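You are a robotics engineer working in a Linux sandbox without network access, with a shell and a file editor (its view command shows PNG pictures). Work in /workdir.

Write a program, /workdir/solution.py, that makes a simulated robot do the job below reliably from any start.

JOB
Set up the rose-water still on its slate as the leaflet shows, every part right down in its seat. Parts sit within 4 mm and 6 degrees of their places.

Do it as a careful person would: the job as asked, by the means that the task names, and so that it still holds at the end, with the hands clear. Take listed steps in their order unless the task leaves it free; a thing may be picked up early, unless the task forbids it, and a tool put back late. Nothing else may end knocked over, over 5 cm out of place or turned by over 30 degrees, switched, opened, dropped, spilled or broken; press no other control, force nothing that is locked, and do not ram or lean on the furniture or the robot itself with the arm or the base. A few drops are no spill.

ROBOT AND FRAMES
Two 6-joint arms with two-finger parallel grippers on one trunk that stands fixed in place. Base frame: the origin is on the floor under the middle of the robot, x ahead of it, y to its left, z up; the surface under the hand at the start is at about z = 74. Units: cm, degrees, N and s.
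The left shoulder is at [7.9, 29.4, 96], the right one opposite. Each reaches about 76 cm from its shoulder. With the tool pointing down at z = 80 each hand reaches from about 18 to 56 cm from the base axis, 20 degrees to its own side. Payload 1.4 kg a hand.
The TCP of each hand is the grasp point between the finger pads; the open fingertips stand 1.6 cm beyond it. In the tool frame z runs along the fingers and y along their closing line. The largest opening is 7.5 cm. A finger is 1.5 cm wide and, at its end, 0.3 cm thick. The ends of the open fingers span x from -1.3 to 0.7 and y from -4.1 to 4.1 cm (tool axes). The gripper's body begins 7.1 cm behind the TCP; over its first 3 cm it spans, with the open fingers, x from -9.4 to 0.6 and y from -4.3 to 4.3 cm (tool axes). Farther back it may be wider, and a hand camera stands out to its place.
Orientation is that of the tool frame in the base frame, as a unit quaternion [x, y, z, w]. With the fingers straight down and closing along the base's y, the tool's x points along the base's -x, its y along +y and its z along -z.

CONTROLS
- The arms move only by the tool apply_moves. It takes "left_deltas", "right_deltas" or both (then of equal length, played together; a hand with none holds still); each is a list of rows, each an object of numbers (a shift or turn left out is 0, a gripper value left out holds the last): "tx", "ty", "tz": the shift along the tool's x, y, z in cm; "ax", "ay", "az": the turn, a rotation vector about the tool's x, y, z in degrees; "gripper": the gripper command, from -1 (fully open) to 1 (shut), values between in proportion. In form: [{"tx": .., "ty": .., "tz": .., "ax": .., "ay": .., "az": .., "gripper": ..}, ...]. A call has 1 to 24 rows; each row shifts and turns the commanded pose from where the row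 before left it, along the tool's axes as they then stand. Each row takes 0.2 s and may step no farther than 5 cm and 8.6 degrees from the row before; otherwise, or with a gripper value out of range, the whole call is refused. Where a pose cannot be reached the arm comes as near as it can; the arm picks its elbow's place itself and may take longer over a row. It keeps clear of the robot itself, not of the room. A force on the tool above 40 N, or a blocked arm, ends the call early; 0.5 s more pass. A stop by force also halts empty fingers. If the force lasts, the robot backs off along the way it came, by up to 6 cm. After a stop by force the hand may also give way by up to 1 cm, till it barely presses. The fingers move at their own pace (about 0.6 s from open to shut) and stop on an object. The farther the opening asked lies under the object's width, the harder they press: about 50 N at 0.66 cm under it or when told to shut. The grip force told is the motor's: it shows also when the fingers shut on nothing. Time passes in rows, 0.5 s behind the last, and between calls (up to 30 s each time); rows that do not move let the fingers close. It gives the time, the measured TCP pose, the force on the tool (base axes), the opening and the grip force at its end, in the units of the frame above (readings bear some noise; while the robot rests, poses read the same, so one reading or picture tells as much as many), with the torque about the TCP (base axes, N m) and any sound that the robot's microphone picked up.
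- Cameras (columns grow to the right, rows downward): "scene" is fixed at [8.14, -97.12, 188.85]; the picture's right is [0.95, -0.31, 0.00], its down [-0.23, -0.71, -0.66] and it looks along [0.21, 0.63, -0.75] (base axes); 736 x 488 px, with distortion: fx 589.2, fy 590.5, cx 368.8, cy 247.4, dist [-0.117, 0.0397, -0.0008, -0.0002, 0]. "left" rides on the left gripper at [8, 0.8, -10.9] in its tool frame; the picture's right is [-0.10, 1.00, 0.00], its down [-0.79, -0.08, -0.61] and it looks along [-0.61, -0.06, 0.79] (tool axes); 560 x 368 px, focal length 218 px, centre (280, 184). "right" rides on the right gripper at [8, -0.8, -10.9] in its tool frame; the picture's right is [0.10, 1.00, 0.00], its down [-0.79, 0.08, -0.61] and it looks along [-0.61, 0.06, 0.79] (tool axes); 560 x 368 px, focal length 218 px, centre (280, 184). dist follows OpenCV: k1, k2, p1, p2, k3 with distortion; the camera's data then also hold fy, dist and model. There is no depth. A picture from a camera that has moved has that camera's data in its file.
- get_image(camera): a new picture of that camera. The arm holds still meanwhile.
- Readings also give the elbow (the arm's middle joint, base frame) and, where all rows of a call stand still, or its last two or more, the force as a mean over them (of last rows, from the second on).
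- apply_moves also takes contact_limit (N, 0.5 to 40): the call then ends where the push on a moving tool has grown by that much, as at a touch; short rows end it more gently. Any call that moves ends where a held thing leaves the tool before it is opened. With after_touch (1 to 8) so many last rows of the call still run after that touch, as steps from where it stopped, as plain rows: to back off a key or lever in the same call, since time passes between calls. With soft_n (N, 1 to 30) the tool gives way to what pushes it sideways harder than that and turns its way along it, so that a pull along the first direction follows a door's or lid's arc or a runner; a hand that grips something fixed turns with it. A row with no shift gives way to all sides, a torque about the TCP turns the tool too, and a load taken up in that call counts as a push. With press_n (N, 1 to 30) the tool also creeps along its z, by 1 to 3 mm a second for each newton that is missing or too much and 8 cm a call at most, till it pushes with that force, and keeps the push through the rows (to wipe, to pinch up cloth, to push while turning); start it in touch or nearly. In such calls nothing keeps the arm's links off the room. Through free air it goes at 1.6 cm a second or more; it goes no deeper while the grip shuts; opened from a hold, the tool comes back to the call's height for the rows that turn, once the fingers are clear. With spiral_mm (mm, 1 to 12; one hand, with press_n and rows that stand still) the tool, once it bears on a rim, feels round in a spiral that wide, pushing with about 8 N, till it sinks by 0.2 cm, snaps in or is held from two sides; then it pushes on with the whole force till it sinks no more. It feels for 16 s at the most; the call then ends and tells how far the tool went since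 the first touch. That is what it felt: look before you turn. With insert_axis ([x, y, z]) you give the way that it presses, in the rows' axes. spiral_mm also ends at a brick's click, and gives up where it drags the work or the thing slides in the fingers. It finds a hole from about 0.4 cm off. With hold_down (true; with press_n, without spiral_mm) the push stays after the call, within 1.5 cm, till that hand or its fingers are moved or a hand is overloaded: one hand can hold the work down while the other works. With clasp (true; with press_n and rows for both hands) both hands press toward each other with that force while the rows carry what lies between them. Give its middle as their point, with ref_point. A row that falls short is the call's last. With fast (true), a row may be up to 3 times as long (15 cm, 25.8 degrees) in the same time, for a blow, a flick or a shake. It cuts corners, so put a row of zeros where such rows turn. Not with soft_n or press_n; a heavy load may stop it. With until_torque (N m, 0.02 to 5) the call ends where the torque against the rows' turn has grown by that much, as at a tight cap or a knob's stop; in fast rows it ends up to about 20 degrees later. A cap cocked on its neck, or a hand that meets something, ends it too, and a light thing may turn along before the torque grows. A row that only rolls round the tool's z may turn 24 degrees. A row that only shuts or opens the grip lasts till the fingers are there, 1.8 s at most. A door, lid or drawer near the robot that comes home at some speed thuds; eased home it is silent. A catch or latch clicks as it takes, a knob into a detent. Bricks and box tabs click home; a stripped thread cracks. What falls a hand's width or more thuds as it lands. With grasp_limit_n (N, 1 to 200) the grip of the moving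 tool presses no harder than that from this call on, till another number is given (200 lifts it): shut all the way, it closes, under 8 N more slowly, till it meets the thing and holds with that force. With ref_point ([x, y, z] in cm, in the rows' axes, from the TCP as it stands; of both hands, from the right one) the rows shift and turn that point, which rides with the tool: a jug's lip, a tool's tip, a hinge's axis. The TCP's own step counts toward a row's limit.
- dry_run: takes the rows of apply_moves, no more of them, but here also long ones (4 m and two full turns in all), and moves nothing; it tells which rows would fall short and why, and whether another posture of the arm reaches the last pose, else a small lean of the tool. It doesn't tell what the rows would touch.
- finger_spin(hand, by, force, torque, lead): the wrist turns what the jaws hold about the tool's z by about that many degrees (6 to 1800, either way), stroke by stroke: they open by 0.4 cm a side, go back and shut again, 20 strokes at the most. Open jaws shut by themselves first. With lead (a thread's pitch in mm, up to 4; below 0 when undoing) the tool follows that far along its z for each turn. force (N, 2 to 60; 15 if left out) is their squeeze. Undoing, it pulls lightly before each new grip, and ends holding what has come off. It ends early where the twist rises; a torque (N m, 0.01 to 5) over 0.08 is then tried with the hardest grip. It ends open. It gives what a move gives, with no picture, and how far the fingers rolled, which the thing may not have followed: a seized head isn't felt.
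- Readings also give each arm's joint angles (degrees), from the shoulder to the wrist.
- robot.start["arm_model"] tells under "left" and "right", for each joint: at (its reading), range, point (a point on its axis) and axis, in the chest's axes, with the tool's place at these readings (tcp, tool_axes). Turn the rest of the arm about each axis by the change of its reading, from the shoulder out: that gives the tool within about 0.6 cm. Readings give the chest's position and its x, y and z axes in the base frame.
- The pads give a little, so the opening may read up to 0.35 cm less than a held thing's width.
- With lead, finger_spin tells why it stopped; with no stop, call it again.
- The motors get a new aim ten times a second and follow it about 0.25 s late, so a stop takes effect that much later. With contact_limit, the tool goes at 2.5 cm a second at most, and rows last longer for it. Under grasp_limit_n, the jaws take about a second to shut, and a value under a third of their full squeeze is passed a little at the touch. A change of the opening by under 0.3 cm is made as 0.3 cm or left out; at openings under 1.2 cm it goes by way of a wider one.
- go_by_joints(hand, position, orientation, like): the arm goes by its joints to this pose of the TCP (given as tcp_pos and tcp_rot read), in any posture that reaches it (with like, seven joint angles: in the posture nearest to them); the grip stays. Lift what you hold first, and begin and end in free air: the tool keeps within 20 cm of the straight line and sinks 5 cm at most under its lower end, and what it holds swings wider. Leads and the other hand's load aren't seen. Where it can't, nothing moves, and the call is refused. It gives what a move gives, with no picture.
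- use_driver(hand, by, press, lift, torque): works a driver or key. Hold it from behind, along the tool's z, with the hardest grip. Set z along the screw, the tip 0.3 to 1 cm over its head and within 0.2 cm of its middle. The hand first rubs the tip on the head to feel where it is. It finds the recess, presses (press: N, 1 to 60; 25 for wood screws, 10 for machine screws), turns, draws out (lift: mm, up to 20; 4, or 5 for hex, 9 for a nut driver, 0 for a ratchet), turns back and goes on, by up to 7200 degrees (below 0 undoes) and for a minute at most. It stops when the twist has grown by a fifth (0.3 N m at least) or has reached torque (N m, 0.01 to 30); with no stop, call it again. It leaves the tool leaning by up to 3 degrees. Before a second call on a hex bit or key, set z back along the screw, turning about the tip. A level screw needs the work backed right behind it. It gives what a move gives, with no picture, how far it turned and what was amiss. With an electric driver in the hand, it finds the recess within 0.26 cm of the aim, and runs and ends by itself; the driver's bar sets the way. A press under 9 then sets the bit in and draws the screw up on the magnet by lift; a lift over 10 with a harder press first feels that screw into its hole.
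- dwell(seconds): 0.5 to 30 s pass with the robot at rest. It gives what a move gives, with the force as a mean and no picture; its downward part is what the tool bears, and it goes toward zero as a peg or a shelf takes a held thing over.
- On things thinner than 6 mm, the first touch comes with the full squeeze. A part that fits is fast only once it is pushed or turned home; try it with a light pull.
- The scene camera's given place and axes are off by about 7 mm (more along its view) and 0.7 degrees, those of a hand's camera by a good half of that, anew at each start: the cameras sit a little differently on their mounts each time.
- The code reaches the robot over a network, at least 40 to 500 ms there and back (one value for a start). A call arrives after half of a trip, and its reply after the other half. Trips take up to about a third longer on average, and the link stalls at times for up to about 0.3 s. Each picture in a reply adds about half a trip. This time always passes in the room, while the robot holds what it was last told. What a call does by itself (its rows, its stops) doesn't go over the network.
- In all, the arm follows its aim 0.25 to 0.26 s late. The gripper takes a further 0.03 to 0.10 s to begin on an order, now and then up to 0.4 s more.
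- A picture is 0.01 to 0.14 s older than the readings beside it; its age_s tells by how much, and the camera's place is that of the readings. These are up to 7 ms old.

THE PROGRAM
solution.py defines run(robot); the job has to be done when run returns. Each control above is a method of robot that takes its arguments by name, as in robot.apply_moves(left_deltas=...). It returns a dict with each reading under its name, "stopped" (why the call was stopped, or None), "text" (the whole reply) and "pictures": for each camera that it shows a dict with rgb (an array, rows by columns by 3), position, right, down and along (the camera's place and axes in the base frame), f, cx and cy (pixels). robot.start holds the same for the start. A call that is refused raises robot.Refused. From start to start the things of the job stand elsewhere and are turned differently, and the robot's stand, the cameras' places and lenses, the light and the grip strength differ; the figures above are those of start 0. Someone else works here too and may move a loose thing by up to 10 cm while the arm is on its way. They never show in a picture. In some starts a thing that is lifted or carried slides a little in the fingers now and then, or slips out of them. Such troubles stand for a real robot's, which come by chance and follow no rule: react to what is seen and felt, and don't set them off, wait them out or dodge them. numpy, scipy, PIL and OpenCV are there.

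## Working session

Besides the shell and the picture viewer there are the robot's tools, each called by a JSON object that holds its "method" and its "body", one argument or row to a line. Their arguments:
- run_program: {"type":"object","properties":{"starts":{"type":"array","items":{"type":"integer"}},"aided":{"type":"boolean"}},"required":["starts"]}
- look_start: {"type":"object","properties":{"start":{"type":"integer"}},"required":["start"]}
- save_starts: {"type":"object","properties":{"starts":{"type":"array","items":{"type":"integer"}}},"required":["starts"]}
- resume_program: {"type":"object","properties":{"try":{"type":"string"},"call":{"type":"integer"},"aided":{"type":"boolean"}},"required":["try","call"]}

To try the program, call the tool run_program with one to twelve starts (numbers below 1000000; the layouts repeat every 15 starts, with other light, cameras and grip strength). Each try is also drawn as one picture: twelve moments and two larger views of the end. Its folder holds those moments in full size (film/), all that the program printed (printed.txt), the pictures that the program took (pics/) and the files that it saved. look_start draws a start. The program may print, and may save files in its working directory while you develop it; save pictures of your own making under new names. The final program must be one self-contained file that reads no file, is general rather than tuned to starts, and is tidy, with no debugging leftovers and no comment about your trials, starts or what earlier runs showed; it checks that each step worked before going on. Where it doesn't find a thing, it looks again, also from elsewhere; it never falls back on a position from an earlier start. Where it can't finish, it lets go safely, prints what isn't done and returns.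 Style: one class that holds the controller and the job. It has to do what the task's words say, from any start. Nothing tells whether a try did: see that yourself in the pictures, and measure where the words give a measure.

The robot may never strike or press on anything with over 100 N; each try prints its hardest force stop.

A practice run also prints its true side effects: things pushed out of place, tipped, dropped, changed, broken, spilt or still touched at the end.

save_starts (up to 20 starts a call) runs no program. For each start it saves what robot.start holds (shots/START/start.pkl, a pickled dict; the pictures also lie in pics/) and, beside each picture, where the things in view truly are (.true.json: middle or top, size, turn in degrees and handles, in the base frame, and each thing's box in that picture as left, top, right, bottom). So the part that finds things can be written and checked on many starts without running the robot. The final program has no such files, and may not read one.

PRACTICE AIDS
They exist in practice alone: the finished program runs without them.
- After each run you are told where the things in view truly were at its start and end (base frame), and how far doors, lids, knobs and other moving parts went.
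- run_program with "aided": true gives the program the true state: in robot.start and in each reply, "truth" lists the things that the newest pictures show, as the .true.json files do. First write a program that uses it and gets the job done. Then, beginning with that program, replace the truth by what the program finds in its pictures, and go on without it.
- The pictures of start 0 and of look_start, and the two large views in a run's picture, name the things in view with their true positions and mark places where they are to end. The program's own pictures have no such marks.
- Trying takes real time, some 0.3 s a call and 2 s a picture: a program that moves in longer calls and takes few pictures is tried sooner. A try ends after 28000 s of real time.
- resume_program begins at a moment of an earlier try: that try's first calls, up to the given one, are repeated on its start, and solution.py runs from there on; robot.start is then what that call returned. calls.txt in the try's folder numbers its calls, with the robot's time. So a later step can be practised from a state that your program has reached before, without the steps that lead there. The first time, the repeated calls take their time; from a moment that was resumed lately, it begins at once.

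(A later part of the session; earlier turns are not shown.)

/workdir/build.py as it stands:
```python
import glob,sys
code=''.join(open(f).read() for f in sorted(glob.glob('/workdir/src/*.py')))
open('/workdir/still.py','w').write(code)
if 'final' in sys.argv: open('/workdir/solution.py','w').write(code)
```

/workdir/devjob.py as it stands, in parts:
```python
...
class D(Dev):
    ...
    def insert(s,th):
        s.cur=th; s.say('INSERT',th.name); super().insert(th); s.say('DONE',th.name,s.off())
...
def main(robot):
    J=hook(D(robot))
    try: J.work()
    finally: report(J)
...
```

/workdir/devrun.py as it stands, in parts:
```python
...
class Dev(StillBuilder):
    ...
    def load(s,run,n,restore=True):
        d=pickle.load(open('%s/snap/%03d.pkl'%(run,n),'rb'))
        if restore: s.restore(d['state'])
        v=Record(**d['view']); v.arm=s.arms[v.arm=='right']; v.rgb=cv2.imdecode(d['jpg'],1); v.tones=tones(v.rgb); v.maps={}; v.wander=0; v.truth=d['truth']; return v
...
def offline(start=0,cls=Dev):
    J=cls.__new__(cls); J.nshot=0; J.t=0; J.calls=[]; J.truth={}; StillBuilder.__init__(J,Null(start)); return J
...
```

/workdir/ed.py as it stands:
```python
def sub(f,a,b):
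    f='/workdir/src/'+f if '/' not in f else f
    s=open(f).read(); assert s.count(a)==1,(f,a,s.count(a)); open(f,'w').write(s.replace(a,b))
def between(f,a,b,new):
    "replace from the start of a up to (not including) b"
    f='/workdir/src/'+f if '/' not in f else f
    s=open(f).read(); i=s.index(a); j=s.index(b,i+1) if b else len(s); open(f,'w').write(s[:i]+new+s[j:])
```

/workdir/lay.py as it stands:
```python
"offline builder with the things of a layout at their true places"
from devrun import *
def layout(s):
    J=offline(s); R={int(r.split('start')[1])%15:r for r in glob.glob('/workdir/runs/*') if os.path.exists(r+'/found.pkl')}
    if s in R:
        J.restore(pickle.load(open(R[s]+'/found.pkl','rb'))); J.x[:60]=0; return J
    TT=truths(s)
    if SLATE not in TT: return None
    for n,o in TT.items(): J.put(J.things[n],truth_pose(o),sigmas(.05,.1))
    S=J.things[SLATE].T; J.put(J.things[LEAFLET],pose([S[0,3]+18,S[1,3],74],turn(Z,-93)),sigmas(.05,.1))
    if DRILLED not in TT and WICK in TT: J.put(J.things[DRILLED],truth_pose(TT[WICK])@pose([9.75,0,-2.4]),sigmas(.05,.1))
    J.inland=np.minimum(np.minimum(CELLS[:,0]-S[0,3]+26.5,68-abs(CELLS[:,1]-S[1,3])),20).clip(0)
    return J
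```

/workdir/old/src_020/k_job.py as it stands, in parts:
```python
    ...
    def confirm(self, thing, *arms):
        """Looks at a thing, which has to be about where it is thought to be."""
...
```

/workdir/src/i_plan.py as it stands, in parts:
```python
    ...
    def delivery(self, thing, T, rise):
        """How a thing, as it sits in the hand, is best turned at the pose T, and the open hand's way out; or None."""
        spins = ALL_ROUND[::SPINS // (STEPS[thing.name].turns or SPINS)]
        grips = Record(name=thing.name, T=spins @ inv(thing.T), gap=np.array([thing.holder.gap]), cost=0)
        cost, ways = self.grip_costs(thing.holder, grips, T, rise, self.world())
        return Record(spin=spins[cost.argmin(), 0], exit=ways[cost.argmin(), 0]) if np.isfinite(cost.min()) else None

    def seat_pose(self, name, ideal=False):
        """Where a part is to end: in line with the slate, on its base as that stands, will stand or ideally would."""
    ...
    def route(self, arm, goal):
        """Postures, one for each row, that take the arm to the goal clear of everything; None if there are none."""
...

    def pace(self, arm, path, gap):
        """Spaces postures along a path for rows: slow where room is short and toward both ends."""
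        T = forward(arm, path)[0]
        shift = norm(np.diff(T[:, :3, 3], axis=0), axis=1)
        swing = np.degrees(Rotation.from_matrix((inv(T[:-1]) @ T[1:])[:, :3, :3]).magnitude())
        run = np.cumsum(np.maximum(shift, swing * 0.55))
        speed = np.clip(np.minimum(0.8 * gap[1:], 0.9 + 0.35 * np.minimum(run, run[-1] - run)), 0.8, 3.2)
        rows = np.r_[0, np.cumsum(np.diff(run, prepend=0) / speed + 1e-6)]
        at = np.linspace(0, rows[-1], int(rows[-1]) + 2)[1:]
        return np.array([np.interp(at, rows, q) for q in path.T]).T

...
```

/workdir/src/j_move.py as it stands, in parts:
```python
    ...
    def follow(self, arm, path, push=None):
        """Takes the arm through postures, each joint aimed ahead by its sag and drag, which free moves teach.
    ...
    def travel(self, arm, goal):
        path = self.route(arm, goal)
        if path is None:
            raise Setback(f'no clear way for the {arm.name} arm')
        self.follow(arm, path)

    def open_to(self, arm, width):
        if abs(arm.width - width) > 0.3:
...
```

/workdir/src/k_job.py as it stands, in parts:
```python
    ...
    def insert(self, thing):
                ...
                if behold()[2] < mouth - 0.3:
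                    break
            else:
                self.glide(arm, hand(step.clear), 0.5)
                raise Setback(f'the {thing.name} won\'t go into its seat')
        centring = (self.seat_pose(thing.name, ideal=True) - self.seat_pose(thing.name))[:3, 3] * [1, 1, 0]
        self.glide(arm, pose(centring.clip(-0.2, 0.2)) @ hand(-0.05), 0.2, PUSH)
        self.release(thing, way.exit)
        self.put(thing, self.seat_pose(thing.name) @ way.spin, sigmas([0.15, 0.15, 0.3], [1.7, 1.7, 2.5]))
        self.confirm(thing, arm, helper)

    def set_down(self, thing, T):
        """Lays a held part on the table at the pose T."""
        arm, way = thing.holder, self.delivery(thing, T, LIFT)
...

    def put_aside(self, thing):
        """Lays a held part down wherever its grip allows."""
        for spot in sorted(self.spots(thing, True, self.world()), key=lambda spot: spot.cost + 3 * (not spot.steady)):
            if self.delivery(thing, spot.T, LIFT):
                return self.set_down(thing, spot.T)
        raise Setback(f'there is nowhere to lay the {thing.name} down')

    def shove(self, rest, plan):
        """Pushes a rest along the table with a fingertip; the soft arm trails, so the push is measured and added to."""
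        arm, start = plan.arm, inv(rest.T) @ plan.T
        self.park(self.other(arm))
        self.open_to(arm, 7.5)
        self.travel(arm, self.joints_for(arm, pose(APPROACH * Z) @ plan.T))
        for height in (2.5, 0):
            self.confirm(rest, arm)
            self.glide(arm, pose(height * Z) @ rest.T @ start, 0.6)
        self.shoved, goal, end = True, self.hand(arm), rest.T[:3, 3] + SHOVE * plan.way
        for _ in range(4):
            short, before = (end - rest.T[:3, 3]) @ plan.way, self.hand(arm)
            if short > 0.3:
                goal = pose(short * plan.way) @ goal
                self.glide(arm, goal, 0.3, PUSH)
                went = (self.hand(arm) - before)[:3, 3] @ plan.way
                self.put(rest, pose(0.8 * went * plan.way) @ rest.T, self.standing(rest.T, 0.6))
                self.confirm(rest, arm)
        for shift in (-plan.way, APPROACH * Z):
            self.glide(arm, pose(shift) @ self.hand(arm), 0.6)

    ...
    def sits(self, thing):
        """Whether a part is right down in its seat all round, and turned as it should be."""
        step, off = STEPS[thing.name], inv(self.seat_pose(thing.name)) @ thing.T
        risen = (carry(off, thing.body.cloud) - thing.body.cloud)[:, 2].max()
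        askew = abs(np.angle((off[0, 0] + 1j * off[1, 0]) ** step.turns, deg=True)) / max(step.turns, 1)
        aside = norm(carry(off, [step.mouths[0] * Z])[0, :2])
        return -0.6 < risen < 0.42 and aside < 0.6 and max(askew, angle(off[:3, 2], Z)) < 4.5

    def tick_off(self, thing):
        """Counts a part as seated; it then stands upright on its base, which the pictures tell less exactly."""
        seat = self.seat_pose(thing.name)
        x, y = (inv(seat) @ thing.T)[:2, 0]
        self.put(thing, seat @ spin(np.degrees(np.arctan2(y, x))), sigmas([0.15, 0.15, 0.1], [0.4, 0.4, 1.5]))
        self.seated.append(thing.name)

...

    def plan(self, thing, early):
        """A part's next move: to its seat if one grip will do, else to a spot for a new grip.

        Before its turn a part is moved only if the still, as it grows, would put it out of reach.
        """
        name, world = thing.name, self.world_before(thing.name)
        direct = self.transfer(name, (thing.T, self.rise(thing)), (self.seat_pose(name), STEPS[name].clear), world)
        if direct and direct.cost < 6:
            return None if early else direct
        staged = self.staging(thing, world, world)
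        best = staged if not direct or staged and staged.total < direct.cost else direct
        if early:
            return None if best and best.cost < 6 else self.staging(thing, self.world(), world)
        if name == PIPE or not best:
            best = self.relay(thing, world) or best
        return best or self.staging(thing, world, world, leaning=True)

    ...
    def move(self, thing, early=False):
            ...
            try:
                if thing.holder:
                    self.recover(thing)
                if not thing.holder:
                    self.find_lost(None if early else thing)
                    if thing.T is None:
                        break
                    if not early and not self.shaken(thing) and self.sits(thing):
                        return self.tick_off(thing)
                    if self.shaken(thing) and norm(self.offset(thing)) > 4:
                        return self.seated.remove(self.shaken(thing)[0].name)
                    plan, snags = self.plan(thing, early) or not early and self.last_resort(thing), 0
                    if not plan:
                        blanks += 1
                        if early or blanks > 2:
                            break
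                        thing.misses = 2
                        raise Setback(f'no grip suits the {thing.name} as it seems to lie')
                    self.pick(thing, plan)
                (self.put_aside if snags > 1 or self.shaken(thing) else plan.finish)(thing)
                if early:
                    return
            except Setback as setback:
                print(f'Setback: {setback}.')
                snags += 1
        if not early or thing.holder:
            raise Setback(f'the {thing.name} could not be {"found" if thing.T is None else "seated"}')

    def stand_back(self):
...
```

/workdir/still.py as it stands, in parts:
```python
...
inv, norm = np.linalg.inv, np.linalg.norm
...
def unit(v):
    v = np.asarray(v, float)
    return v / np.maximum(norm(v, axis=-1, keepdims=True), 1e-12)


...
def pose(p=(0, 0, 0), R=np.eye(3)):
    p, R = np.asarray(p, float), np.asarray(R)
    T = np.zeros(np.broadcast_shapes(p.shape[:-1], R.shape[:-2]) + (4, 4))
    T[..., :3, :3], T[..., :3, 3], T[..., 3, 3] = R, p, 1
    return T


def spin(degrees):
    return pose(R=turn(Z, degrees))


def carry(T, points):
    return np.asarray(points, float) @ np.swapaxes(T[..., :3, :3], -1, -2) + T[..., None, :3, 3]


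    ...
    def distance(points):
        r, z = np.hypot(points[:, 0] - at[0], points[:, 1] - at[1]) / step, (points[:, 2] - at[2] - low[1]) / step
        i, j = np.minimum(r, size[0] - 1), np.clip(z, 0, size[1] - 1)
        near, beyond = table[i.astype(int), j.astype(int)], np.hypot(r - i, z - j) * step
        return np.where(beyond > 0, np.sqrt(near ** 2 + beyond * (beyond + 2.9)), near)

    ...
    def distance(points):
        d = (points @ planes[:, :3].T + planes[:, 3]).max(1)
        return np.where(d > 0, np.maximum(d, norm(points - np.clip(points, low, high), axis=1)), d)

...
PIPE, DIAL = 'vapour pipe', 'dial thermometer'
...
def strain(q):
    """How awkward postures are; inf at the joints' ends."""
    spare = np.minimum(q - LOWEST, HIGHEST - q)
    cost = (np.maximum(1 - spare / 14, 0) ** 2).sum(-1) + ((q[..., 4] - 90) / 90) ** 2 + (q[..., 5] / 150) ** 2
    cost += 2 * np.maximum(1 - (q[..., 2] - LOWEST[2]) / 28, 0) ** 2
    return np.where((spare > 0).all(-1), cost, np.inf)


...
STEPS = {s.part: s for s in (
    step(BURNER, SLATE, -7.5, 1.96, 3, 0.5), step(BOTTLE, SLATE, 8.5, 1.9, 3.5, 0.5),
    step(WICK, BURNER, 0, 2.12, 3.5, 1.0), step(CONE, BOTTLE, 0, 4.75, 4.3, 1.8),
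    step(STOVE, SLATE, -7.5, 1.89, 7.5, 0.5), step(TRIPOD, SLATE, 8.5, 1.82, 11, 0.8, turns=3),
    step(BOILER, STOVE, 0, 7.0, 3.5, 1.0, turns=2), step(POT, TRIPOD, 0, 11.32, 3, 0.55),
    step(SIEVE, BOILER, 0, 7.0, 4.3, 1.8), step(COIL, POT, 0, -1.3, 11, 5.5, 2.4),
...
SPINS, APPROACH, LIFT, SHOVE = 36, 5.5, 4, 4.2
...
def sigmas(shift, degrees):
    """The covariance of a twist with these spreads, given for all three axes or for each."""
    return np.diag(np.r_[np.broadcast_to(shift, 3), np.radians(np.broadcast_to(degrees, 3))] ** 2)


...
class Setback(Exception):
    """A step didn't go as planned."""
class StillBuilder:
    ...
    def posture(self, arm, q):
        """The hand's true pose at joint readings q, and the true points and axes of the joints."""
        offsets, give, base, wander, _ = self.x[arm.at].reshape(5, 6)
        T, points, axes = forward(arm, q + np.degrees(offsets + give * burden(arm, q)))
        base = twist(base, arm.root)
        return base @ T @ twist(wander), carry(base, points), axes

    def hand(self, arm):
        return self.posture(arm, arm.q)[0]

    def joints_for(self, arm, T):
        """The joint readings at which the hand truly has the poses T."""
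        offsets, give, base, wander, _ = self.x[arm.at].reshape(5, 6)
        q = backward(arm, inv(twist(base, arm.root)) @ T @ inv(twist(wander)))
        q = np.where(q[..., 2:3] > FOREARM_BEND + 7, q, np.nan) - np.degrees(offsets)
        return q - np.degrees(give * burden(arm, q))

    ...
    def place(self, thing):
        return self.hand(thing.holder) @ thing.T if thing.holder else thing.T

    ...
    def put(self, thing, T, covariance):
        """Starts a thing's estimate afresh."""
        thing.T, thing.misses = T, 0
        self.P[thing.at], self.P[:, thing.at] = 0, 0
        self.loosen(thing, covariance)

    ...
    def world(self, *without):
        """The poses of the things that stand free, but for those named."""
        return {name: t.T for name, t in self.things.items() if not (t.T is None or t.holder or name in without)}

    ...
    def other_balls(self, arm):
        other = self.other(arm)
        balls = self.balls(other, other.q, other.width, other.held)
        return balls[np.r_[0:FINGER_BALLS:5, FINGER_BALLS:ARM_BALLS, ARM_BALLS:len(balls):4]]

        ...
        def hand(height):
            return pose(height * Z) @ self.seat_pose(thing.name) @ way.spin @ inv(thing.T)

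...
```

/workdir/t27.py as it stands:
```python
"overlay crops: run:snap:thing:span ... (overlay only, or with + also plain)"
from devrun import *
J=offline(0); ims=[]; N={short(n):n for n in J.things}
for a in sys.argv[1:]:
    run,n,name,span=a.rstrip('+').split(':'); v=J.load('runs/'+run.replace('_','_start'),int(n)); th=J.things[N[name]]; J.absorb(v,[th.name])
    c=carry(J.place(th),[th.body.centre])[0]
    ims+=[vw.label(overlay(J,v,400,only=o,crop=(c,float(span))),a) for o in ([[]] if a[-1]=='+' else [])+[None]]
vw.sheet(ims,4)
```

```bash
cd /workdir && grep -v '^ look [0-9]* [lr]  $' runs/035_start45/log.txt | cut -c1-190 | head -190 | tail -175
```

```text
  glide err [-0.25  0.01 -0.16] 0.1 
 look 220 l 0.59/37  true c[55.0, 23.5, 75.0] foot 72.5 tilt 52
MOVE vapour pipe
LOSE vapour pipe [56.57  0.52 96.49] [56.5, 0.0, 100.3]
 look 224 r   coil:0.28/26
SEARCH ['pipe'] pipe[ 74.8 -66.4  74.8] t94 0.47/0.45 pipe[40.2  1.6 74.7] t94 0.44/0.41 pipe[ 57.1   0.5 100.5] t17 0.44/0.35 pipe[36.1 10.1 74.9] t94 0.43/0.41
SEARCH ['pipe'] pipe[ 57.2   0.6 100.3] t13 0.48/0.39 pipe[40.2  1.7 74.7] t94 0.44/0.40 pipe[36.3  9.7 74.9] t94 0.40/0.38 pipe[39.4  2.6 79.6] t0 0.31/0.19
SEARCH ['pipe'] pipe[ 57.6   0.8 100.2] t8 0.52/0.43 pipe[40.1  1.7 74.7] t94 0.44/0.40 pipe[36.1 10.1 74.9] t94 0.44/0.41 pipe[39.   2.7 79.7] t0 0.33/0.21
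FOUND vapour pipe [ 57.57   0.81 100.24] 8 0.43 true [56.5, 0.0, 100.3] 11
PICK vapour pipe right cost 0.5 pitch 54 insert t=1090
 look 226 r 0.74/102  true c[56.5, 0.0, 100.3] foot 93.7 tilt 11
  glide err [-0.21  0.07  0.16] 0.5 
 look 227 r 0.76/99  true c[56.5, 0.0, 100.3] foot 93.7 tilt 11 coil:0.30/55
  glide err [-0.14  0.16  0.08] 0.4 
 look 228 r 0.77/106  true c[56.5, 0.0, 100.3] foot 93.7 tilt 11 coil:0.25/60
  glide err [-0.17 -0.28 -0.57] 1.0 
 look 229 r 0.76/78  true c[56.4, -0.1, 104.1] foot 97.6 tilt 11
 width 1.12 gap 1.14
INSERT vapour pipe
 look 230 r 0.75/77 off [0.02 0.34 3.51] tilt 2.1 true c[55.4, 0.1, 104.8] foot 99.4 tilt 3
 look 231 l 0.75/53 off [-0.04  0.5   3.52] tilt 2.2 true c[55.4, 0.2, 104.8] foot 99.4 tilt 3
  glide err [-0.04  0.05  0.07] 0.6 off [-0.07  0.04  2.97] tilt 1.3
  glide err [-0.02 -0.03 -0.  ] 0.1 off [-0.   -0.02  2.  ] tilt 1.4
 look 233 rl 0.75/79 0.75/47 off [0.09 0.01 1.95] tilt 1.2 true c[55.4, -0.2, 103.3] foot 98.0 tilt 2
  glide err [-0.05 -0.01  0.15] 0.3 off [-0.04 -0.04  1.65] tilt 1.1
  glide err [ 0.11 -0.19  0.48] 0.8 off [ 0.21 -0.19  1.43] tilt 1.4
  rub off [ 0.33 -0.01  1.29] tilt 0.7
  rub off [ 0.44 -0.03  1.28] tilt 0.9
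 look 235 rl 0.74/80 0.73/45 off [ 0.57 -0.04  1.33] tilt 0.8 true c[55.8, -0.2, 102.8] foot 97.6 tilt 1
  glide err [ 0.03  0.05 -0.65] 0.7 off [-0.03 -0.01  2.26] tilt 1.0
  glide err [-0.01  0.03 -0.17] 0.4 off [-0.05  0.02  1.83] tilt 1.3
 look 237 rl 0.75/80 0.73/46 off [ 0.06 -0.    1.78] tilt 1.3 true c[55.4, -0.2, 103.2] foot 97.9 tilt 2
  glide err [-0.08 -0.02  0.12] 0.2 off [-0.11 -0.01  1.62] tilt 1.4
  glide err [-0.07 -0.04  0.47] 0.7 off [ 0.02 -0.04  1.42] tilt 1.3
  rub off [ 0.15 -0.08  1.35] tilt 1.0
  rub off [0.36 0.06 1.32] tilt 0.9
 look 239 rl 0.74/81 0.74/45 off [ 0.54 -0.03  1.37] tilt 0.8 true c[55.8, -0.2, 102.8] foot 97.6 tilt 1
  glide err [ 0.1   0.04 -0.25] 0.5 off [0.07 0.   2.65] tilt 1.1
  glide err [ 0.12 -0.15 -0.01] 0.4 off [ 0.12 -0.19  1.99] tilt 1.0
 look 241 rl 0.73/80 0.73/45 off [ 0.18 -0.12  1.95] tilt 1.0 true c[55.5, -0.3, 103.4] foot 98.1 tilt 2
  glide err [-0.1   0.02  0.02] 0.2 off [-0.09  0.04  1.52] tilt 1.4
  glide err [0.12 0.15 0.05] 0.8 off [0.21 0.19 1.  ] tilt 1.7
  rub off [0.05 0.13 0.85] tilt 1.3
 look 243 rl 0.73/80 0.71/43 off [0.2  0.05 0.8 ] tilt 1.2 true c[55.5, -0.2, 102.3] foot 97.0 tilt 2
  glide err [0.14 0.04 0.32] 1.1 off [ 0.07 -0.11  0.28] tilt 1.8
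  glide err [ 0.18 -0.12  0.75] 1.3 off [ 0.07 -0.11  0.28] tilt 1.8
 look 245* rl 0.77/89 0.74/52 off [ 0.5   0.79 -1.  ] tilt 9.3 true c[56.1, 0.0, 100.3] foot 93.8 tilt 10
DONE vapour pipe off [ 0.5   0.79 -1.  ] tilt 9.3
PICK vapour pipe right cost 0.5 pitch 52 insert t=1179
 look 246 r 0.78/99  true c[56.1, 0.0, 100.3] foot 93.8 tilt 10
  glide err [0.19 0.23 0.67] 0.9 
 look 247 r 0.76/95  true c[56.1, 0.0, 100.3] foot 93.8 tilt 10
  glide err [0.03 0.06 0.17] 0.4 
 look 248 r 0.76/107  true c[56.1, 0.0, 100.3] foot 93.8 tilt 10 coil:0.32/61
  glide err [-0.23 -0.26 -0.9 ] 1.8 
 look 249 r 0.73/80  true c[55.9, -0.3, 103.9] foot 97.4 tilt 11
 width 1.08 gap 1.14
INSERT vapour pipe
 look 250 r 0.74/79 off [-0.13 -0.23  3.49] tilt 2.0 true c[55.3, -0.4, 104.8] foot 99.4 tilt 3
 look 251 l 0.74/52 off [-0.25 -0.13  3.54] tilt 2.2 true c[55.3, -0.4, 104.9] foot 99.5 tilt 3
  glide err [ 0.04  0.06 -0.  ] 0.2 off [0.05 0.08 2.9 ] tilt 1.5
  glide err [-0.04  0.07  0.06] 0.3 off [-0.01  0.09  2.06] tilt 1.4
 look 253 rl 0.74/79 0.75/46 off [0.12 0.05 2.09] tilt 1.3 true c[55.4, -0.2, 103.5] foot 98.1 tilt 2
  glide err [-0.05  0.11  0.03] 0.2 off [-0.03  0.13  1.53] tilt 1.4
  glide err [-0.05 -0.04  0.13] 0.3 off [-0.01 -0.04  1.08] tilt 1.3
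  rub off [-0.06  0.19  0.8 ] tilt 1.3
 look 255 rl 0.74/80 0.73/41 off [0.11 0.11 0.79] tilt 1.2 true c[55.5, -0.1, 102.3] foot 96.9 tilt 2
  glide err [0.12 0.1  0.35] 0.9 off [ 0.02 -0.05  0.31] tilt 1.8
  glide err [ 0.17 -0.01  0.74] 1.5 off [ 0.02 -0.05  0.31] tilt 1.8
 look 257* rl 0.77/92 0.77/53 off [ 0.12 -0.06  0.1 ] tilt 8.0 true c[56.1, -0.2, 101.5] foot 96.1 tilt 10
DONE vapour pipe off [ 0.12 -0.06  0.1 ] tilt 8.0
PICK vapour pipe right cost 0.7 pitch 50 insert t=1222
 look 258 r 0.76/110  true c[56.1, -0.2, 101.5] foot 96.1 tilt 10
  glide err [-0.07  0.16  0.12] 0.2 
 look 259 r 0.75/109  true c[56.1, -0.2, 101.5] foot 96.1 tilt 10
  glide err [-0.03  0.07  0.24] 0.3 
 look 260 r 0.74/114  true c[56.1, -0.2, 101.5] foot 96.1 tilt 10
  glide err [-0.03  0.01  0.21] 0.5 
 look 261 r 0.74/116  true c[56.1, -0.2, 101.5] foot 96.1 tilt 10
  glide err [-0.08 -0.13 -0.64] 1.1 
 look 262 r 0.75/85  true c[56.2, -0.2, 104.7] foot 99.4 tilt 12
 width 1.12 gap 1.14
INSERT vapour pipe
 look 263 r 0.77/85 off [ 0.03 -0.07  3.54] tilt 1.2 true c[55.4, -0.3, 104.9] foot 99.6 tilt 2
 look 264 l 0.74/35 off [-0.07 -0.02  3.55] tilt 1.2 true c[55.4, -0.3, 104.9] foot 99.6 tilt 2
  glide err [-0.06 -0.02 -0.02] 0.2 off [-0.05 -0.01  2.88] tilt 1.3
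  glide err [-0.01 -0.05 -0.04] 0.2 off [-0.03 -0.05  1.96] tilt 1.3
 look 266 rl 0.76/85 0.72/34 off [ 0.05 -0.03  2.02] tilt 1.3 true c[55.3, -0.3, 103.4] foot 98.1 tilt 2
  glide err [-0.04  0.03  0.18] 0.5 off [0.   0.05 1.68] tilt 1.4
  glide err [0.2  0.13 0.55] 1.1 off [0.32 0.2  1.51] tilt 2.0
  rub off [0.16 0.32 1.54] tilt 1.9
  rub off [0.29 0.54 1.48] tilt 2.0
 look 268 rl 0.76/86 0.71/32 off [0.5  0.47 1.57] tilt 2.1 true c[55.7, 0.1, 102.9] foot 97.5 tilt 2
  glide err [-0.02 -0.02  0.13] 0.3 off [0.   0.01 3.03] tilt 1.5
  glide err [0.06 0.01 0.16] 0.4 off [0.1  0.02 2.16] tilt 1.3
 look 270 rl 0.77/86 0.72/33 off [0.17 0.04 2.18] tilt 1.1 true c[55.4, -0.2, 103.5] foot 98.2 tilt 2
  glide err [-0.11  0.05  0.25] 0.2 off [-0.1   0.04  1.75] tilt 1.2
  glide err [0.23 0.14 0.58] 1.5 off [0.39 0.24 1.54] tilt 2.3
  rub off [0.24 0.4  1.54] tilt 2.1
  rub off [0.45 0.52 1.53] tilt 2.1
 look 272 rl 0.75/86 0.73/32 off [0.63 0.49 1.57] tilt 2.2 true c[55.9, 0.1, 102.9] foot 97.5 tilt 2
  glide err [-0.02 -0.14  0.01] 0.4 off [ 0.   -0.11  2.91] tilt 1.6
  glide err [-0.05 -0.06  0.03] 0.3 off [-0.03 -0.08  2.03] tilt 1.2
 look 274 rl 0.76/86 0.73/32 off [ 0.07 -0.1   2.02] tilt 0.9 true c[55.4, -0.4, 103.4] foot 98.1 tilt 2
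  glide err [-0.13  0.15  0.23] 0.3 off [-0.13  0.17  1.73] tilt 1.5
  glide err [0.2  0.13 0.6 ] 1.1 off [0.29 0.22 1.56] tilt 2.1
  rub off [0.25 0.42 1.56] tilt 2.0
  rub off [0.3  0.47 1.53] tilt 2.0
 look 276 rl 0.76/86 0.71/32 off [0.42 0.47 1.6 ] tilt 2.0 true c[55.7, 0.1, 102.9] foot 97.5 tilt 2
  glide err [-0.03  0.11  0.02] 0.2 off [-0.05  0.11  2.92] tilt 1.4
  glide err [ 0.   -0.01  0.06] 0.3 off [-0.01 -0.05  2.06] tilt 1.1
 look 278 rl 0.75/86 0.69/33 off [0.04 0.04 2.05] tilt 1.0 true c[55.4, -0.2, 103.3] foot 98.1 tilt 2
  glide err [0.07 0.1  0.27] 0.3 off [0.11 0.11 1.77] tilt 1.4
  glide err [0.13 0.25 0.51] 1.6 off [0.26 0.4  1.47] tilt 2.7
  rub off [0.13 0.46 1.5 ] tilt 2.2
  rub off [0.3  0.53 1.5 ] tilt 2.2
 look 280 rl 0.76/86 0.72/33 off [0.52 0.49 1.55] tilt 2.4 true c[55.8, 0.1, 102.9] foot 97.4 tilt 3
  glide err [-0.02 -0.    0.24] 0.2 off [-0.03  0.02  3.74] tilt 1.6
SETBACK the vapour pipe won't go into its seat.
RECOVER width 1.12
 look 281 r 0.76/86 off [ 0.06 -0.09  3.75] tilt 1.2 true c[55.4, -0.3, 105.0] foot 99.7 tilt 2
INSERT vapour pipe
 look 282 r 0.77/86 off [0.13 0.23 3.67] tilt 1.9 true c[55.5, -0.1, 105.0] foot 99.6 tilt 2
 look 283 l 0.72/37 off [0.02 0.3  3.63] tilt 2.0 true c[55.5, -0.1, 105.0] foot 99.6 tilt 2
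  glide err [-0.02 -0.15 -0.3 ] 0.2 off [-0.02 -0.18  2.6 ] tilt 1.2
  glide err [ 0.01  0.04 -0.28] 0.2 off [0.01 0.02 1.72] tilt 1.2
 look 285 rl 0.76/86 0.71/33 off [0.1  0.06 1.73] tilt 1.2 true c[55.4, -0.2, 103.1] foot 97.8 tilt 2
  glide err [-0.1   0.08  0.19] 0.4 off [-0.06  0.12  1.69] tilt 1.7
  glide err [0.15 0.2  0.57] 1.3 off [0.28 0.29 1.53] tilt 2.3
  rub off [0.23 0.52 1.49] tilt 2.2
  rub off [0.41 0.58 1.52] tilt 2.3
 look 287 rl 0.76/86 0.70/33 off [0.6  0.53 1.56] tilt 2.4 true c[55.9, 0.1, 102.9] foot 97.4 tilt 3
  glide err [-0.08  0.04 -0.21] 0.1 off [-0.07  0.04  2.69] tilt 1.4
  glide err [ 0.02 -0.04  0.3 ] 0.2 off [ 0.04 -0.03  2.3 ] tilt 1.5
 look 289 rl 0.77/79 0.72/35 off [0.12 0.01 2.3 ] tilt 1.3 true c[55.4, -0.2, 103.6] foot 98.3 tilt 2
  glide err [-0.07  0.13  0.25] 0.1 off [-0.06  0.13  1.75] tilt 1.5
  glide err [0.24 0.16 0.62] 1.3 off [0.37 0.26 1.58] tilt 2.3
  rub off [0.28 0.47 1.48] tilt 2.3
  rub off [0.25 0.41 1.52] tilt 2.1
 look 291 rl 0.77/79 0.72/33 off [0.44 0.33 1.59] tilt 2.0 true c[55.8, -0.1, 102.9] foot 97.5 tilt 2
  glide err [-0.02  0.03  0.14] 0.1 off [-0.03  0.04  3.04] tilt 1.5
  glide err [-0.14  0.04  0.13] 0.2 off [-0.16  0.03  2.13] tilt 1.4
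 look 293 rl 0.76/79 0.73/35 off [-0.02  0.02  2.1 ] tilt 1.2 true c[55.4, -0.2, 103.4] foot 98.1 tilt 2
  glide err [0.01 0.13 0.19] 0.5 off [0.05 0.17 1.69] tilt 1.7
  glide err [0.42 0.29 0.49] 2.0 off [0.62 0.43 1.45] tilt 2.9
  rub off [0.31 0.52 1.48] tilt 2.6
  rub off [0.42 0.55 1.48] tilt 2.4
 look 295 rl 0.76/78 0.71/33 off [0.56 0.55 1.53] tilt 2.5 true c[55.8, 0.1, 102.9] foot 97.4 tilt 3
  glide err [ 0.03  0.05 -0.36] 0.2 off [0.02 0.08 2.54] tilt 1.7
  glide err [-0.05  0.06  0.04] 0.2 off [-0.05  0.06  2.04] tilt 1.4
 look 297 rl 0.77/78 0.71/35 off [0.05 0.08 2.  ] tilt 1.1 true c[55.4, -0.2, 103.3] foot 98.0 tilt 2
  glide err [0.04 0.07 0.1 ] 0.6 off [0.1  0.13 1.61] tilt 1.9
  glide err [0.15 0.28 0.53] 1.3 off [0.29 0.38 1.48] tilt 2.3
  rub off [0.26 0.55 1.51] tilt 2.0
  rub off [-0.14  0.2   0.33] tilt 1.6
 look 299 rl 0.75/79 0.70/28 off [0.01 0.23 0.42] tilt 1.6 true c[55.5, -0.1, 101.7] foot 96.4 tilt 2
  glide err [0.15 0.32 0.49] 1.3 off [0.1  0.17 0.45] tilt 2.0
  glide err [0.15 0.11 0.45] 0.8 off [0.1  0.17 0.45] tilt 2.0
 look 301 rl 0.23/88 0.15/53 0.16/94 0.14/56 0.34/64 0.19/90 off [0. 0. 0.] tilt 1.4 true c[50.4, -5.6, 76.7] foot 74.6 tilt 83 pipe:0.23/88 pipe:0.15/53 pipe:0.16/94 pipe:0.14/56 pipe:0.19/
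SETBACK the vapour pipe isn't where it was.
LOSE vapour pipe [56.63  0.45 96.29] [50.4, -5.6, 76.7]
 look 303 l   helm:0.28/106
SEARCH ['pipe'] pipe[51.6 -4.8 76.8] t82 0.70/0.58 pipe[50.5 -1.2 76.9] t86 0.49/0.38 pipe[39.9  1.2 75.4] t94 0.38/0.31 pipe[39.4  3.7 79.8] t0 0.37/0.25
FOUND vapour pipe [51.62 -4.83 76.78] 82 0.58 true [50.4, -5.6, 76.7] 83
PICK vapour pipe left cost 3.7 pitch 53 insert t=1418
 look 306 l 0.64/125  true c[50.4, -5.6, 76.7] foot 74.6 tilt 83
  glide err [ 0.1   0.02 -0.06] 0.3 
 look 307 l 0.63/131  true c[50.4, -5.6, 76.7] foot 74.6 tilt 83
  glide err [0.12 0.07 0.02] 0.3 
 look 308 l 0.61/121  true c[50.4, -5.6, 76.7] foot 74.6 tilt 83
  glide err [-0.3   0.28 -1.02] 1.4 
 look 309 l 0.62/122  true c[50.0, -5.3, 79.6] foot 77.4 tilt 82
 width 1.08 gap 1.14
INSERT vapour pipe
SETBACK no clear way for the left arm.
```

```bash
cd /workdir && python3 t27.py 035_45:304:pipe:36+ 035_45:309:pipe:36+; cat > t58.py <<'EOF'
from lay import *
run='runs/035_start45'; J=offline(0); v=J.load(run,310); arm=J.arms[0]; th=J.things[PIPE]
gaps,balls=J.gaps(arm,arm.q[None],arm.width,J.world(),arm.held,J.other_balls(arm)); i=np.argsort(gaps[0])[:6]; print(i,gaps[0,i],balls[0,i,:3])
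P=carry(J.place(th),th.body.cloud)
for n,T in J.world().items(): 
    d=J.things[n].body.distance(carry(inv(T),P)).min()
    if d<3: print(n,d)
H=J.hand(arm); print(H, J.place(th))
for d in [Z,-X,-X+Z,Y,-Y,-H[:3,2],-X+Y]:
    q=J.joints_for(arm,pose(np.arange(0,13,1.5)[:,None]*unit(d))@H); print(d,J.gaps(arm,q,arm.width,J.world(),arm.held)[0].min(1).round(1))
EOF
python3 t58.py
```

```text
[144 150 142 138 147 140] [0.79 0.87 1.22 1.24 1.27 1.27] [[52.76 -2.77 79.72]
 [54.13 -2.47 79.74]
 [52.65 -2.32 80.6 ]
 [52.08 -2.94 80.28]
 [54.02 -2.02 80.61]
 [52.08 -2.92 79.71]]
slate base 2.707435522718877
black tripod 0.7674999999999969
stepped rest 2.7451924848442153
receiving bottle 2.4641295960978633
[[-0.59 -0.21  0.78 49.63]
 [-0.28  0.96  0.04 -2.8 ]
 [-0.76 -0.2  -0.62 80.88]
 [ 0.    0.    0.    1.  ]] [[ 0.9  -0.02 -0.44 53.39]
 [ 0.44  0.15  0.89 -9.03]
 [ 0.05 -0.99  0.15 78.97]
 [ 0.    0.    0.    1.  ]]
[0. 0. 1.] [ 0.8  0.8  0.8  0.8 -0.  -0.2  0.   0.   0. ]
[-1. -0. -0.] [ 0.8  0.9  0.3  0.1  0.  -0.1  1.3  2.7  2.8]
[-1.  0.  1.] [ 0.8  0.9  1.1  0.6 -0.1 -0.2 -0.4 -0.4 -0. ]
[0. 1. 0.] [ 0.8  2.1  0.9 -0.3 -0.2 -0.2 -0.5 -0.5 -0.8]
[-0. -1. -0.] [ 0.8 -0.   0.2 -0.8 -1.  -0.8  0.1 -0.2  1.2]
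[-0.78 -0.04  0.62] [ 0.8  0.8  1.   0.6 -0.1 -0.3  0.2 -0.3 -0.3]
[-1.  1.  0.] [ 0.8  1.9  1.5  0.6 -0.2 -0.2 -0.3 -0.3 -0.2]Traceback (most recent call last):
  File "/workdir/t27.py", line 6, in <module>
    c=carry(J.place(th),[th.body.centre])[0]
      ~~~~~^^^^^^^^^^^^^^^^^^^^^^^^^^^^^^
  File "/workdir/still.py", line 53, in carry
    return np.asarray(points, float) @ np.swapaxes(T[..., :3, :3], -1, -2) + T[..., None, :3, 3]
                                                   ~^^^^^^^^^^^^^
TypeError: 'NoneType' object is not subscriptable
```

View /workdir/v/a.png

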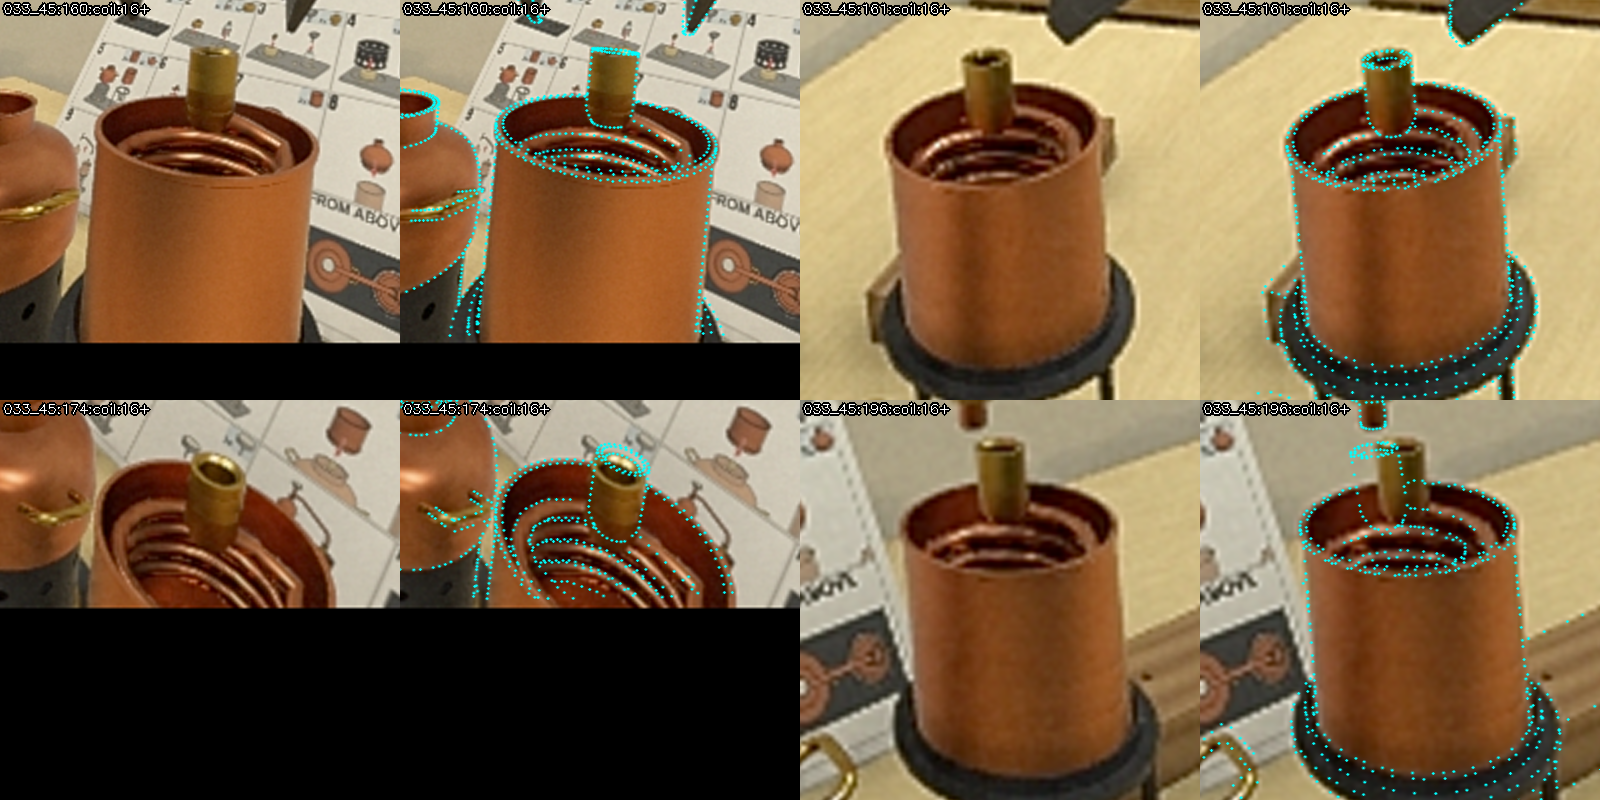

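```bash
cd /workdir && python3 - <<'EOF'
from ed import *
between('k_job.py','    def tick_off(self, thing):','    def plan(self','''    def stand(self, thing):
        """Takes a seated part to stand upright on its base, which the pictures tell less exactly."""
        seat, misses = self.seat_pose(thing.name), thing.misses
        x, y = (inv(seat) @ thing.T)[:2, 0]
        self.put(thing, seat @ spin(np.degrees(np.arctan2(y, x))), sigmas([0.15, 0.15, 0.1], [0.4, 0.4, 1.5]))
        thing.misses = misses

    def bearers(self, thing):
        return [self.things[name] for name in STEPS[thing.name].bearers if name in self.seated]

    def shaken(self, thing):
        """The seated parts that are to bear this one, if pictures keep failing to show them in their seats."""
        return [base for base in self.bearers(thing) if base.misses > 4]

''')
sub('k_job.py','''                        return self.tick_off(thing)
''','''                        self.stand(thing)
                        return self.seated.append(thing.name)
''')
sub('k_job.py','''                snags += 1
''','''                snags += 1
                for base in self.bearers(thing):
                    self.stand(base)
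''')
sub('k_job.py','''[1.7, 1.7, 2.5]))
        self.confirm(thing, arm, helper)
''','''[1.7, 1.7, 2.5]))
        self.confirm(thing, arm, helper)
        if not self.sits(thing):
            raise Setback(f'the {thing.name} doesn\\'t sit right')
''')
between('k_job.py','    def put_aside(self, thing):','    def shove(self','''    def put_aside(self, thing):
        """Lays a held part down wherever its grip allows; if need be, it lets go just over the table."""
        spots = sorted(self.spots(thing, True, self.world()), key=lambda spot: spot.cost + 3 * (not spot.steady))
        for T in (pose(height * Z) @ spot.T for height in (0, 0.8, 2) for spot in spots):
            if self.delivery(thing, T, LIFT):
                return self.set_down(thing, T)
        raise Setback(f'there is nowhere to lay the {thing.name} down')

''')
sub('j_move.py','''        path = self.route(arm, goal)
        if path is None:
            raise''','''        path = self.route(arm, goal)
        if path is None:
            self.follow(arm, self.wriggle(arm))
            path = self.route(arm, goal)
        if path is None:
            raise''')
sub('i_plan.py','''    def pace(self''','''    def wriggle(self, arm):
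        """Postures by which an arm works its way out of a tight place, each with a little more room than the last."""
        world, others, path = self.world(), self.other_balls(arm), [arm.q]
        for _ in range(30):
            trials = path[-1] + self.rng.uniform(-1, 1, (80, 6)) * [0.6, 0.6, 0.9, 1.5, 1.5, 2]
            trials = np.vstack([path[-1], trials[np.isfinite(strain(trials))]])
            gaps = self.gaps(arm, trials, arm.width, world, arm.held, others)[0]
            if gaps[0].min() > 4:
                break
            path.append(trials[np.exp(-2 * gaps).sum(1).argmin()])
        return np.array(path)

    def pace(self''')
EOF
python3 build.py; cat >> t58.py <<'EOF'
t=time.time(); p=J.wriggle(arm); print(time.time()-t,J.gaps(arm,p,arm.width,J.world(),arm.held)[0].min(1).round(1)); print(J.posture(arm,p)[0][::3,:3,3])
arm.q=p[-1]; way=J.delivery(th,J.seat_pose(PIPE),3.5); r=J.route(arm,J.joints_for(arm,pose(3.5*Z)@J.seat_pose(PIPE)@way.spin@inv(th.T))); print(r is not None and len(r))
J.set_down=lambda th,T:print('set',T)
t=time.time(); J.put_aside(th); print(time.time()-t)
EOF
python3 t58.py | tail -22
```

```text
[0. 1. 0.] [ 0.8  2.1  0.9 -0.3 -0.2 -0.2 -0.5 -0.5 -0.8]
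[-0. -1. -0.] [ 0.8 -0.   0.2 -0.8 -1.  -0.8  0.1 -0.2  1.2]
[-0.78 -0.04  0.62] [ 0.8  0.8  1.   0.6 -0.1 -0.3  0.2 -0.3 -0.3]
[-1.  1.  0.] [ 0.8  1.9  1.5  0.6 -0.2 -0.2 -0.3 -0.3 -0.2]
0.6433987617492676 [0.8 2.  2.  2.2 2.1 2.3 2.2 2.2 2.2 2.3 2.3 2.4 2.4 2.4 2.4 2.4 2.4 2.4 2.4 2.4 2.4 2.4 2.4 2.4 2.4 2.4 2.4 2.4 2.4 2.4 2.4]
[[49.63 -2.8  80.88]
 [48.97 -1.21 80.91]
 [48.95 -1.08 82.14]
 [48.72 -0.94 82.6 ]
 [48.86 -0.83 82.59]
 [48.86 -0.83 82.59]
 [48.86 -0.83 82.59]
 [48.86 -0.83 82.59]
 [48.86 -0.83 82.59]
 [49.11 -0.66 82.52]
 [49.11 -0.66 82.52]]
False
set [[  1.    -0.03   0.    44.  ]
 [ -0.    -0.08   1.   -35.03]
 [ -0.03  -1.    -0.08  76.08]
 [  0.     0.     0.     1.  ]]
1.7454283237457275
```

```bash
cd /workdir && python3 - <<'EOF'
from ed import *
between('i_plan.py','    def wriggle(self','    def pace(self','''    def wriggle(self, arm):
        """Postures, found by a random tree of small steps, by which an arm works its way out of a tight place."""
        def room(q):
            return self.gaps(arm, q, arm.width, self.world(), arm.held, self.other_balls(arm))[0].min(1)

        paths, step = [arm.q[None]], np.array([0.7, 0.8, 1.1, 1.8, 1.8, 2.5])
        least = min(room(paths[0])[0] - 0.05, 0.8)
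        for _ in range(200):
            parents = [paths[i] for i in self.rng.integers(len(paths), size=100)]
            ends = np.array([path[-1] for path in parents]) + self.rng.uniform(-step, step, (100, 6))
            gaps = np.where(np.isfinite(strain(ends)), room(ends), -np.inf)
            if gaps.max() > 4:
                return np.vstack([parents[gaps.argmax()], ends[gaps.argmax()]])
            paths += [np.vstack([path, end]) for path, end, gap in zip(parents, ends, gaps) if gap > least]
            ends = np.array([path[-1] for path in paths])
            lonely = np.argsort(cKDTree(ends / step).query_ball_point(ends / step, 2.5, return_length=True))
            paths = [paths[i] for i in lonely[:300]]
        return arm.q[None]

''')
EOF
python3 build.py; python3 t58.py | tail -22
```

```text
[[-0.59 -0.21  0.78 49.63]
 [-0.28  0.96  0.04 -2.8 ]
 [-0.76 -0.2  -0.62 80.88]
 [ 0.    0.    0.    1.  ]] [[ 0.9  -0.02 -0.44 53.39]
 [ 0.44  0.15  0.89 -9.03]
 [ 0.05 -0.99  0.15 78.97]
 [ 0.    0.    0.    1.  ]]
[0. 0. 1.] [ 0.8  0.8  0.8  0.8 -0.  -0.2  0.   0.   0. ]
[-1. -0. -0.] [ 0.8  0.9  0.3  0.1  0.  -0.1  1.3  2.7  2.8]
[-1.  0.  1.] [ 0.8  0.9  1.1  0.6 -0.1 -0.2 -0.4 -0.4 -0. ]
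[0. 1. 0.] [ 0.8  2.1  0.9 -0.3 -0.2 -0.2 -0.5 -0.5 -0.8]
[-0. -1. -0.] [ 0.8 -0.   0.2 -0.8 -1.  -0.8  0.1 -0.2  1.2]
[-0.78 -0.04  0.62] [ 0.8  0.8  1.   0.6 -0.1 -0.3  0.2 -0.3 -0.3]
[-1.  1.  0.] [ 0.8  1.9  1.5  0.6 -0.2 -0.2 -0.3 -0.3 -0.2]
5.553467512130737 [0.8]
[[49.63 -2.8  80.88]]
False
set [[  1.    -0.03   0.    44.  ]
 [ -0.    -0.08   1.   -35.03]
 [ -0.03  -1.    -0.08  76.08]
 [  0.     0.     0.     1.  ]]
1.8287298679351807
```

```bash
cd /workdir && cat > t59.py <<'EOF'
from lay import *
run='runs/035_start45'; J=offline(0); v=J.load(run,310); arm=J.arms[0]; th=J.things[PIPE]
im=np.full((700,700,3),255,np.uint8); px=lambda p:(int(350-(p[1]+5)*20),int(350-(p[0]-50)*20))
for n,t in J.things.items():
    P=carry(J.place(t),t.body.cloud); P=P[(P[:,2]<85)&(P[:,2]>76.5)]
    for p in P: cv2.circle(im,px(p),1,(0,0,255) if n==PIPE else (0,0,0),-1)
for b in J.balls(arm,arm.q,arm.width):
    if b[2]<88: cv2.circle(im,px(b),int(b[3]*20),(255,0,0),1)
cv2.imwrite('v/a.png',im)
g=J.gaps; 
def gg(*a):
    r=g(*a); gg.n+=1
    if gg.n%20==0: print(r[0].min(1).max(),np.ptp(r[1][:,0,:3],axis=0),(r[0].min(1)>.74).mean())
    return r
gg.n=0; J.gaps=gg; J.wriggle(arm)
EOF
python3 t59.py
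```

```text
2.1696007176710324 [5.99 5.08 6.87] 0.79
2.1076946952585116 [6.2  4.71 6.86] 0.66
2.213267589132016 [7.12 4.99 8.11] 0.77
2.176614860710041 [9.04 5.75 9.09] 0.69
2.1020989982453093 [7.79 6.68 9.52] 0.65
2.1082881521234946 [8.07 5.86 8.07] 0.71
2.0856854947129544 [9.11 6.65 8.53] 0.68
2.3267009416645337 [ 8.88  6.17 10.  ] 0.7
2.4544939495479556 [7.8  5.87 7.86] 0.7
2.1896671502620424 [9.88 5.42 8.16] 0.74
```

View /workdir/v/a.png

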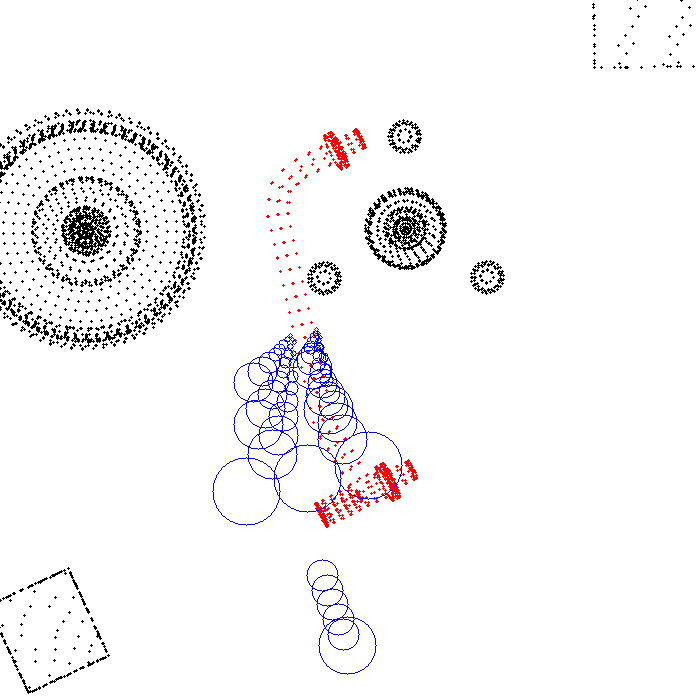

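```bash
cd /workdir && python3 - <<'EOF'
from ed import *
between('i_plan.py','    def wriggle(self','    def pace(self','''    def wriggle(self, arm):
        """Postures, found by a random tree of short runs, by which an arm works its way out of a tight place."""
        def room(q):
            return self.gaps(arm, q, arm.width, self.world(), arm.held, self.other_balls(arm))[0].min(-1)

        paths, step = [arm.q[None]], np.array([0.8, 1, 1.4, 2.2, 2.2, 3])
        least = min(room(arm.q) - 0.05, 0.7)
        for _ in range(150):
            ends = np.array([path[-1] for path in paths]) / step
            crowd = cKDTree(ends).query_ball_point(ends, 5, return_length=True) ** -2.0
            parents = [paths[i] for i in self.rng.choice(len(paths), 40, p=crowd / crowd.sum())]
            runs = np.array([path[-1] + np.outer(range(1, 6), self.rng.uniform(-step, step)) for path in parents])
            for path, run, gaps in zip(parents, runs, np.where(np.isfinite(strain(runs)), room(runs), -1)):
                free = np.cumprod(gaps > least).sum()
                if free:
                    paths.append(np.vstack([path, run[:free]]))
                    if gaps[free - 1] > 4:
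                        return paths[-1]
        return paths[0]

''')
EOF
python3 build.py; cat > t60.py <<'EOF'
from lay import *
run='runs/035_start45'; J=offline(0); v=J.load(run,310); arm=J.arms[0]; th=J.things[PIPE]; q0=arm.q
for k in range(4):
    arm.q=q0; t=time.time(); p=J.wriggle(arm); print('%.1f'%(time.time()-t),len(p),J.gaps(arm,p,arm.width,J.world(),arm.held)[0].min(1).round(1)); print(J.posture(arm,p)[0][-1,:3,3])
    arm.q=p[-1]; way=J.delivery(th,J.seat_pose(PIPE),3.5); r=J.route(arm,J.joints_for(arm,pose(3.5*Z)@J.seat_pose(PIPE)@way.spin@inv(th.T))); print(r is not None and len(r))
EOF
python3 t60.py
```

```text
0.6 42 [0.8 1.  1.1 1.3 1.6 1.8 1.7 1.6 1.6 1.5 1.4 1.  1.4 1.9 2.1 1.8 1.2 1.3 0.9 1.  1.2 1.2 1.  0.8 1.1 0.8 1.3 1.7 2.1 2.5 2.5 1.4 1.5 1.6 1.8 1.7 1.7 2.3 3.1 3.6 4.  4.4]
[38.14 -5.32 85.74]
28
0.8 35 [0.8 1.2 1.7 2.2 1.7 1.  1.1 1.1 1.  0.9 0.8 0.8 0.8 0.7 0.7 0.7 0.7 0.8 1.  1.2 1.6 2.3 2.3 2.3 2.3 2.3 1.8 1.5 1.6 1.2 1.6 2.2 2.8 3.5 4.2]
[37.55  1.3  85.59]
28
0.8 45 [0.8 0.9 1.1 1.  1.1 1.2 1.3 1.4 1.4 1.4 1.5 1.5 1.6 1.6 1.5 1.  0.8 1.  1.3 1.2 0.7 1.6 1.6 1.4 0.9 0.9 0.9 1.  0.9 1.3 1.2 1.2 1.1 1.1 1.5 1.4 1.4 1.5 1.6 1.7 2.1 2.7 3.4 4.1 4.8]
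[38.56  1.19 91.55]
32
0.5 30 [0.8 0.7 1.  0.8 0.7 0.8 1.  0.9 0.8 0.8 1.1 1.5 1.3 1.2 1.  0.8 0.9 1.  1.2 1.2 1.2 1.8 2.6 2.8 3.  3.2 3.5 4.  4.3 4.7]
[38.38 -2.76 84.61]
27
```

```bash
cd /workdir && cat > solution.py <<'EOF'
import sys; sys.path.insert(0,'/workdir')
from devjob import *
def run(robot): main(robot)
EOF
```

```text
(no output)
```

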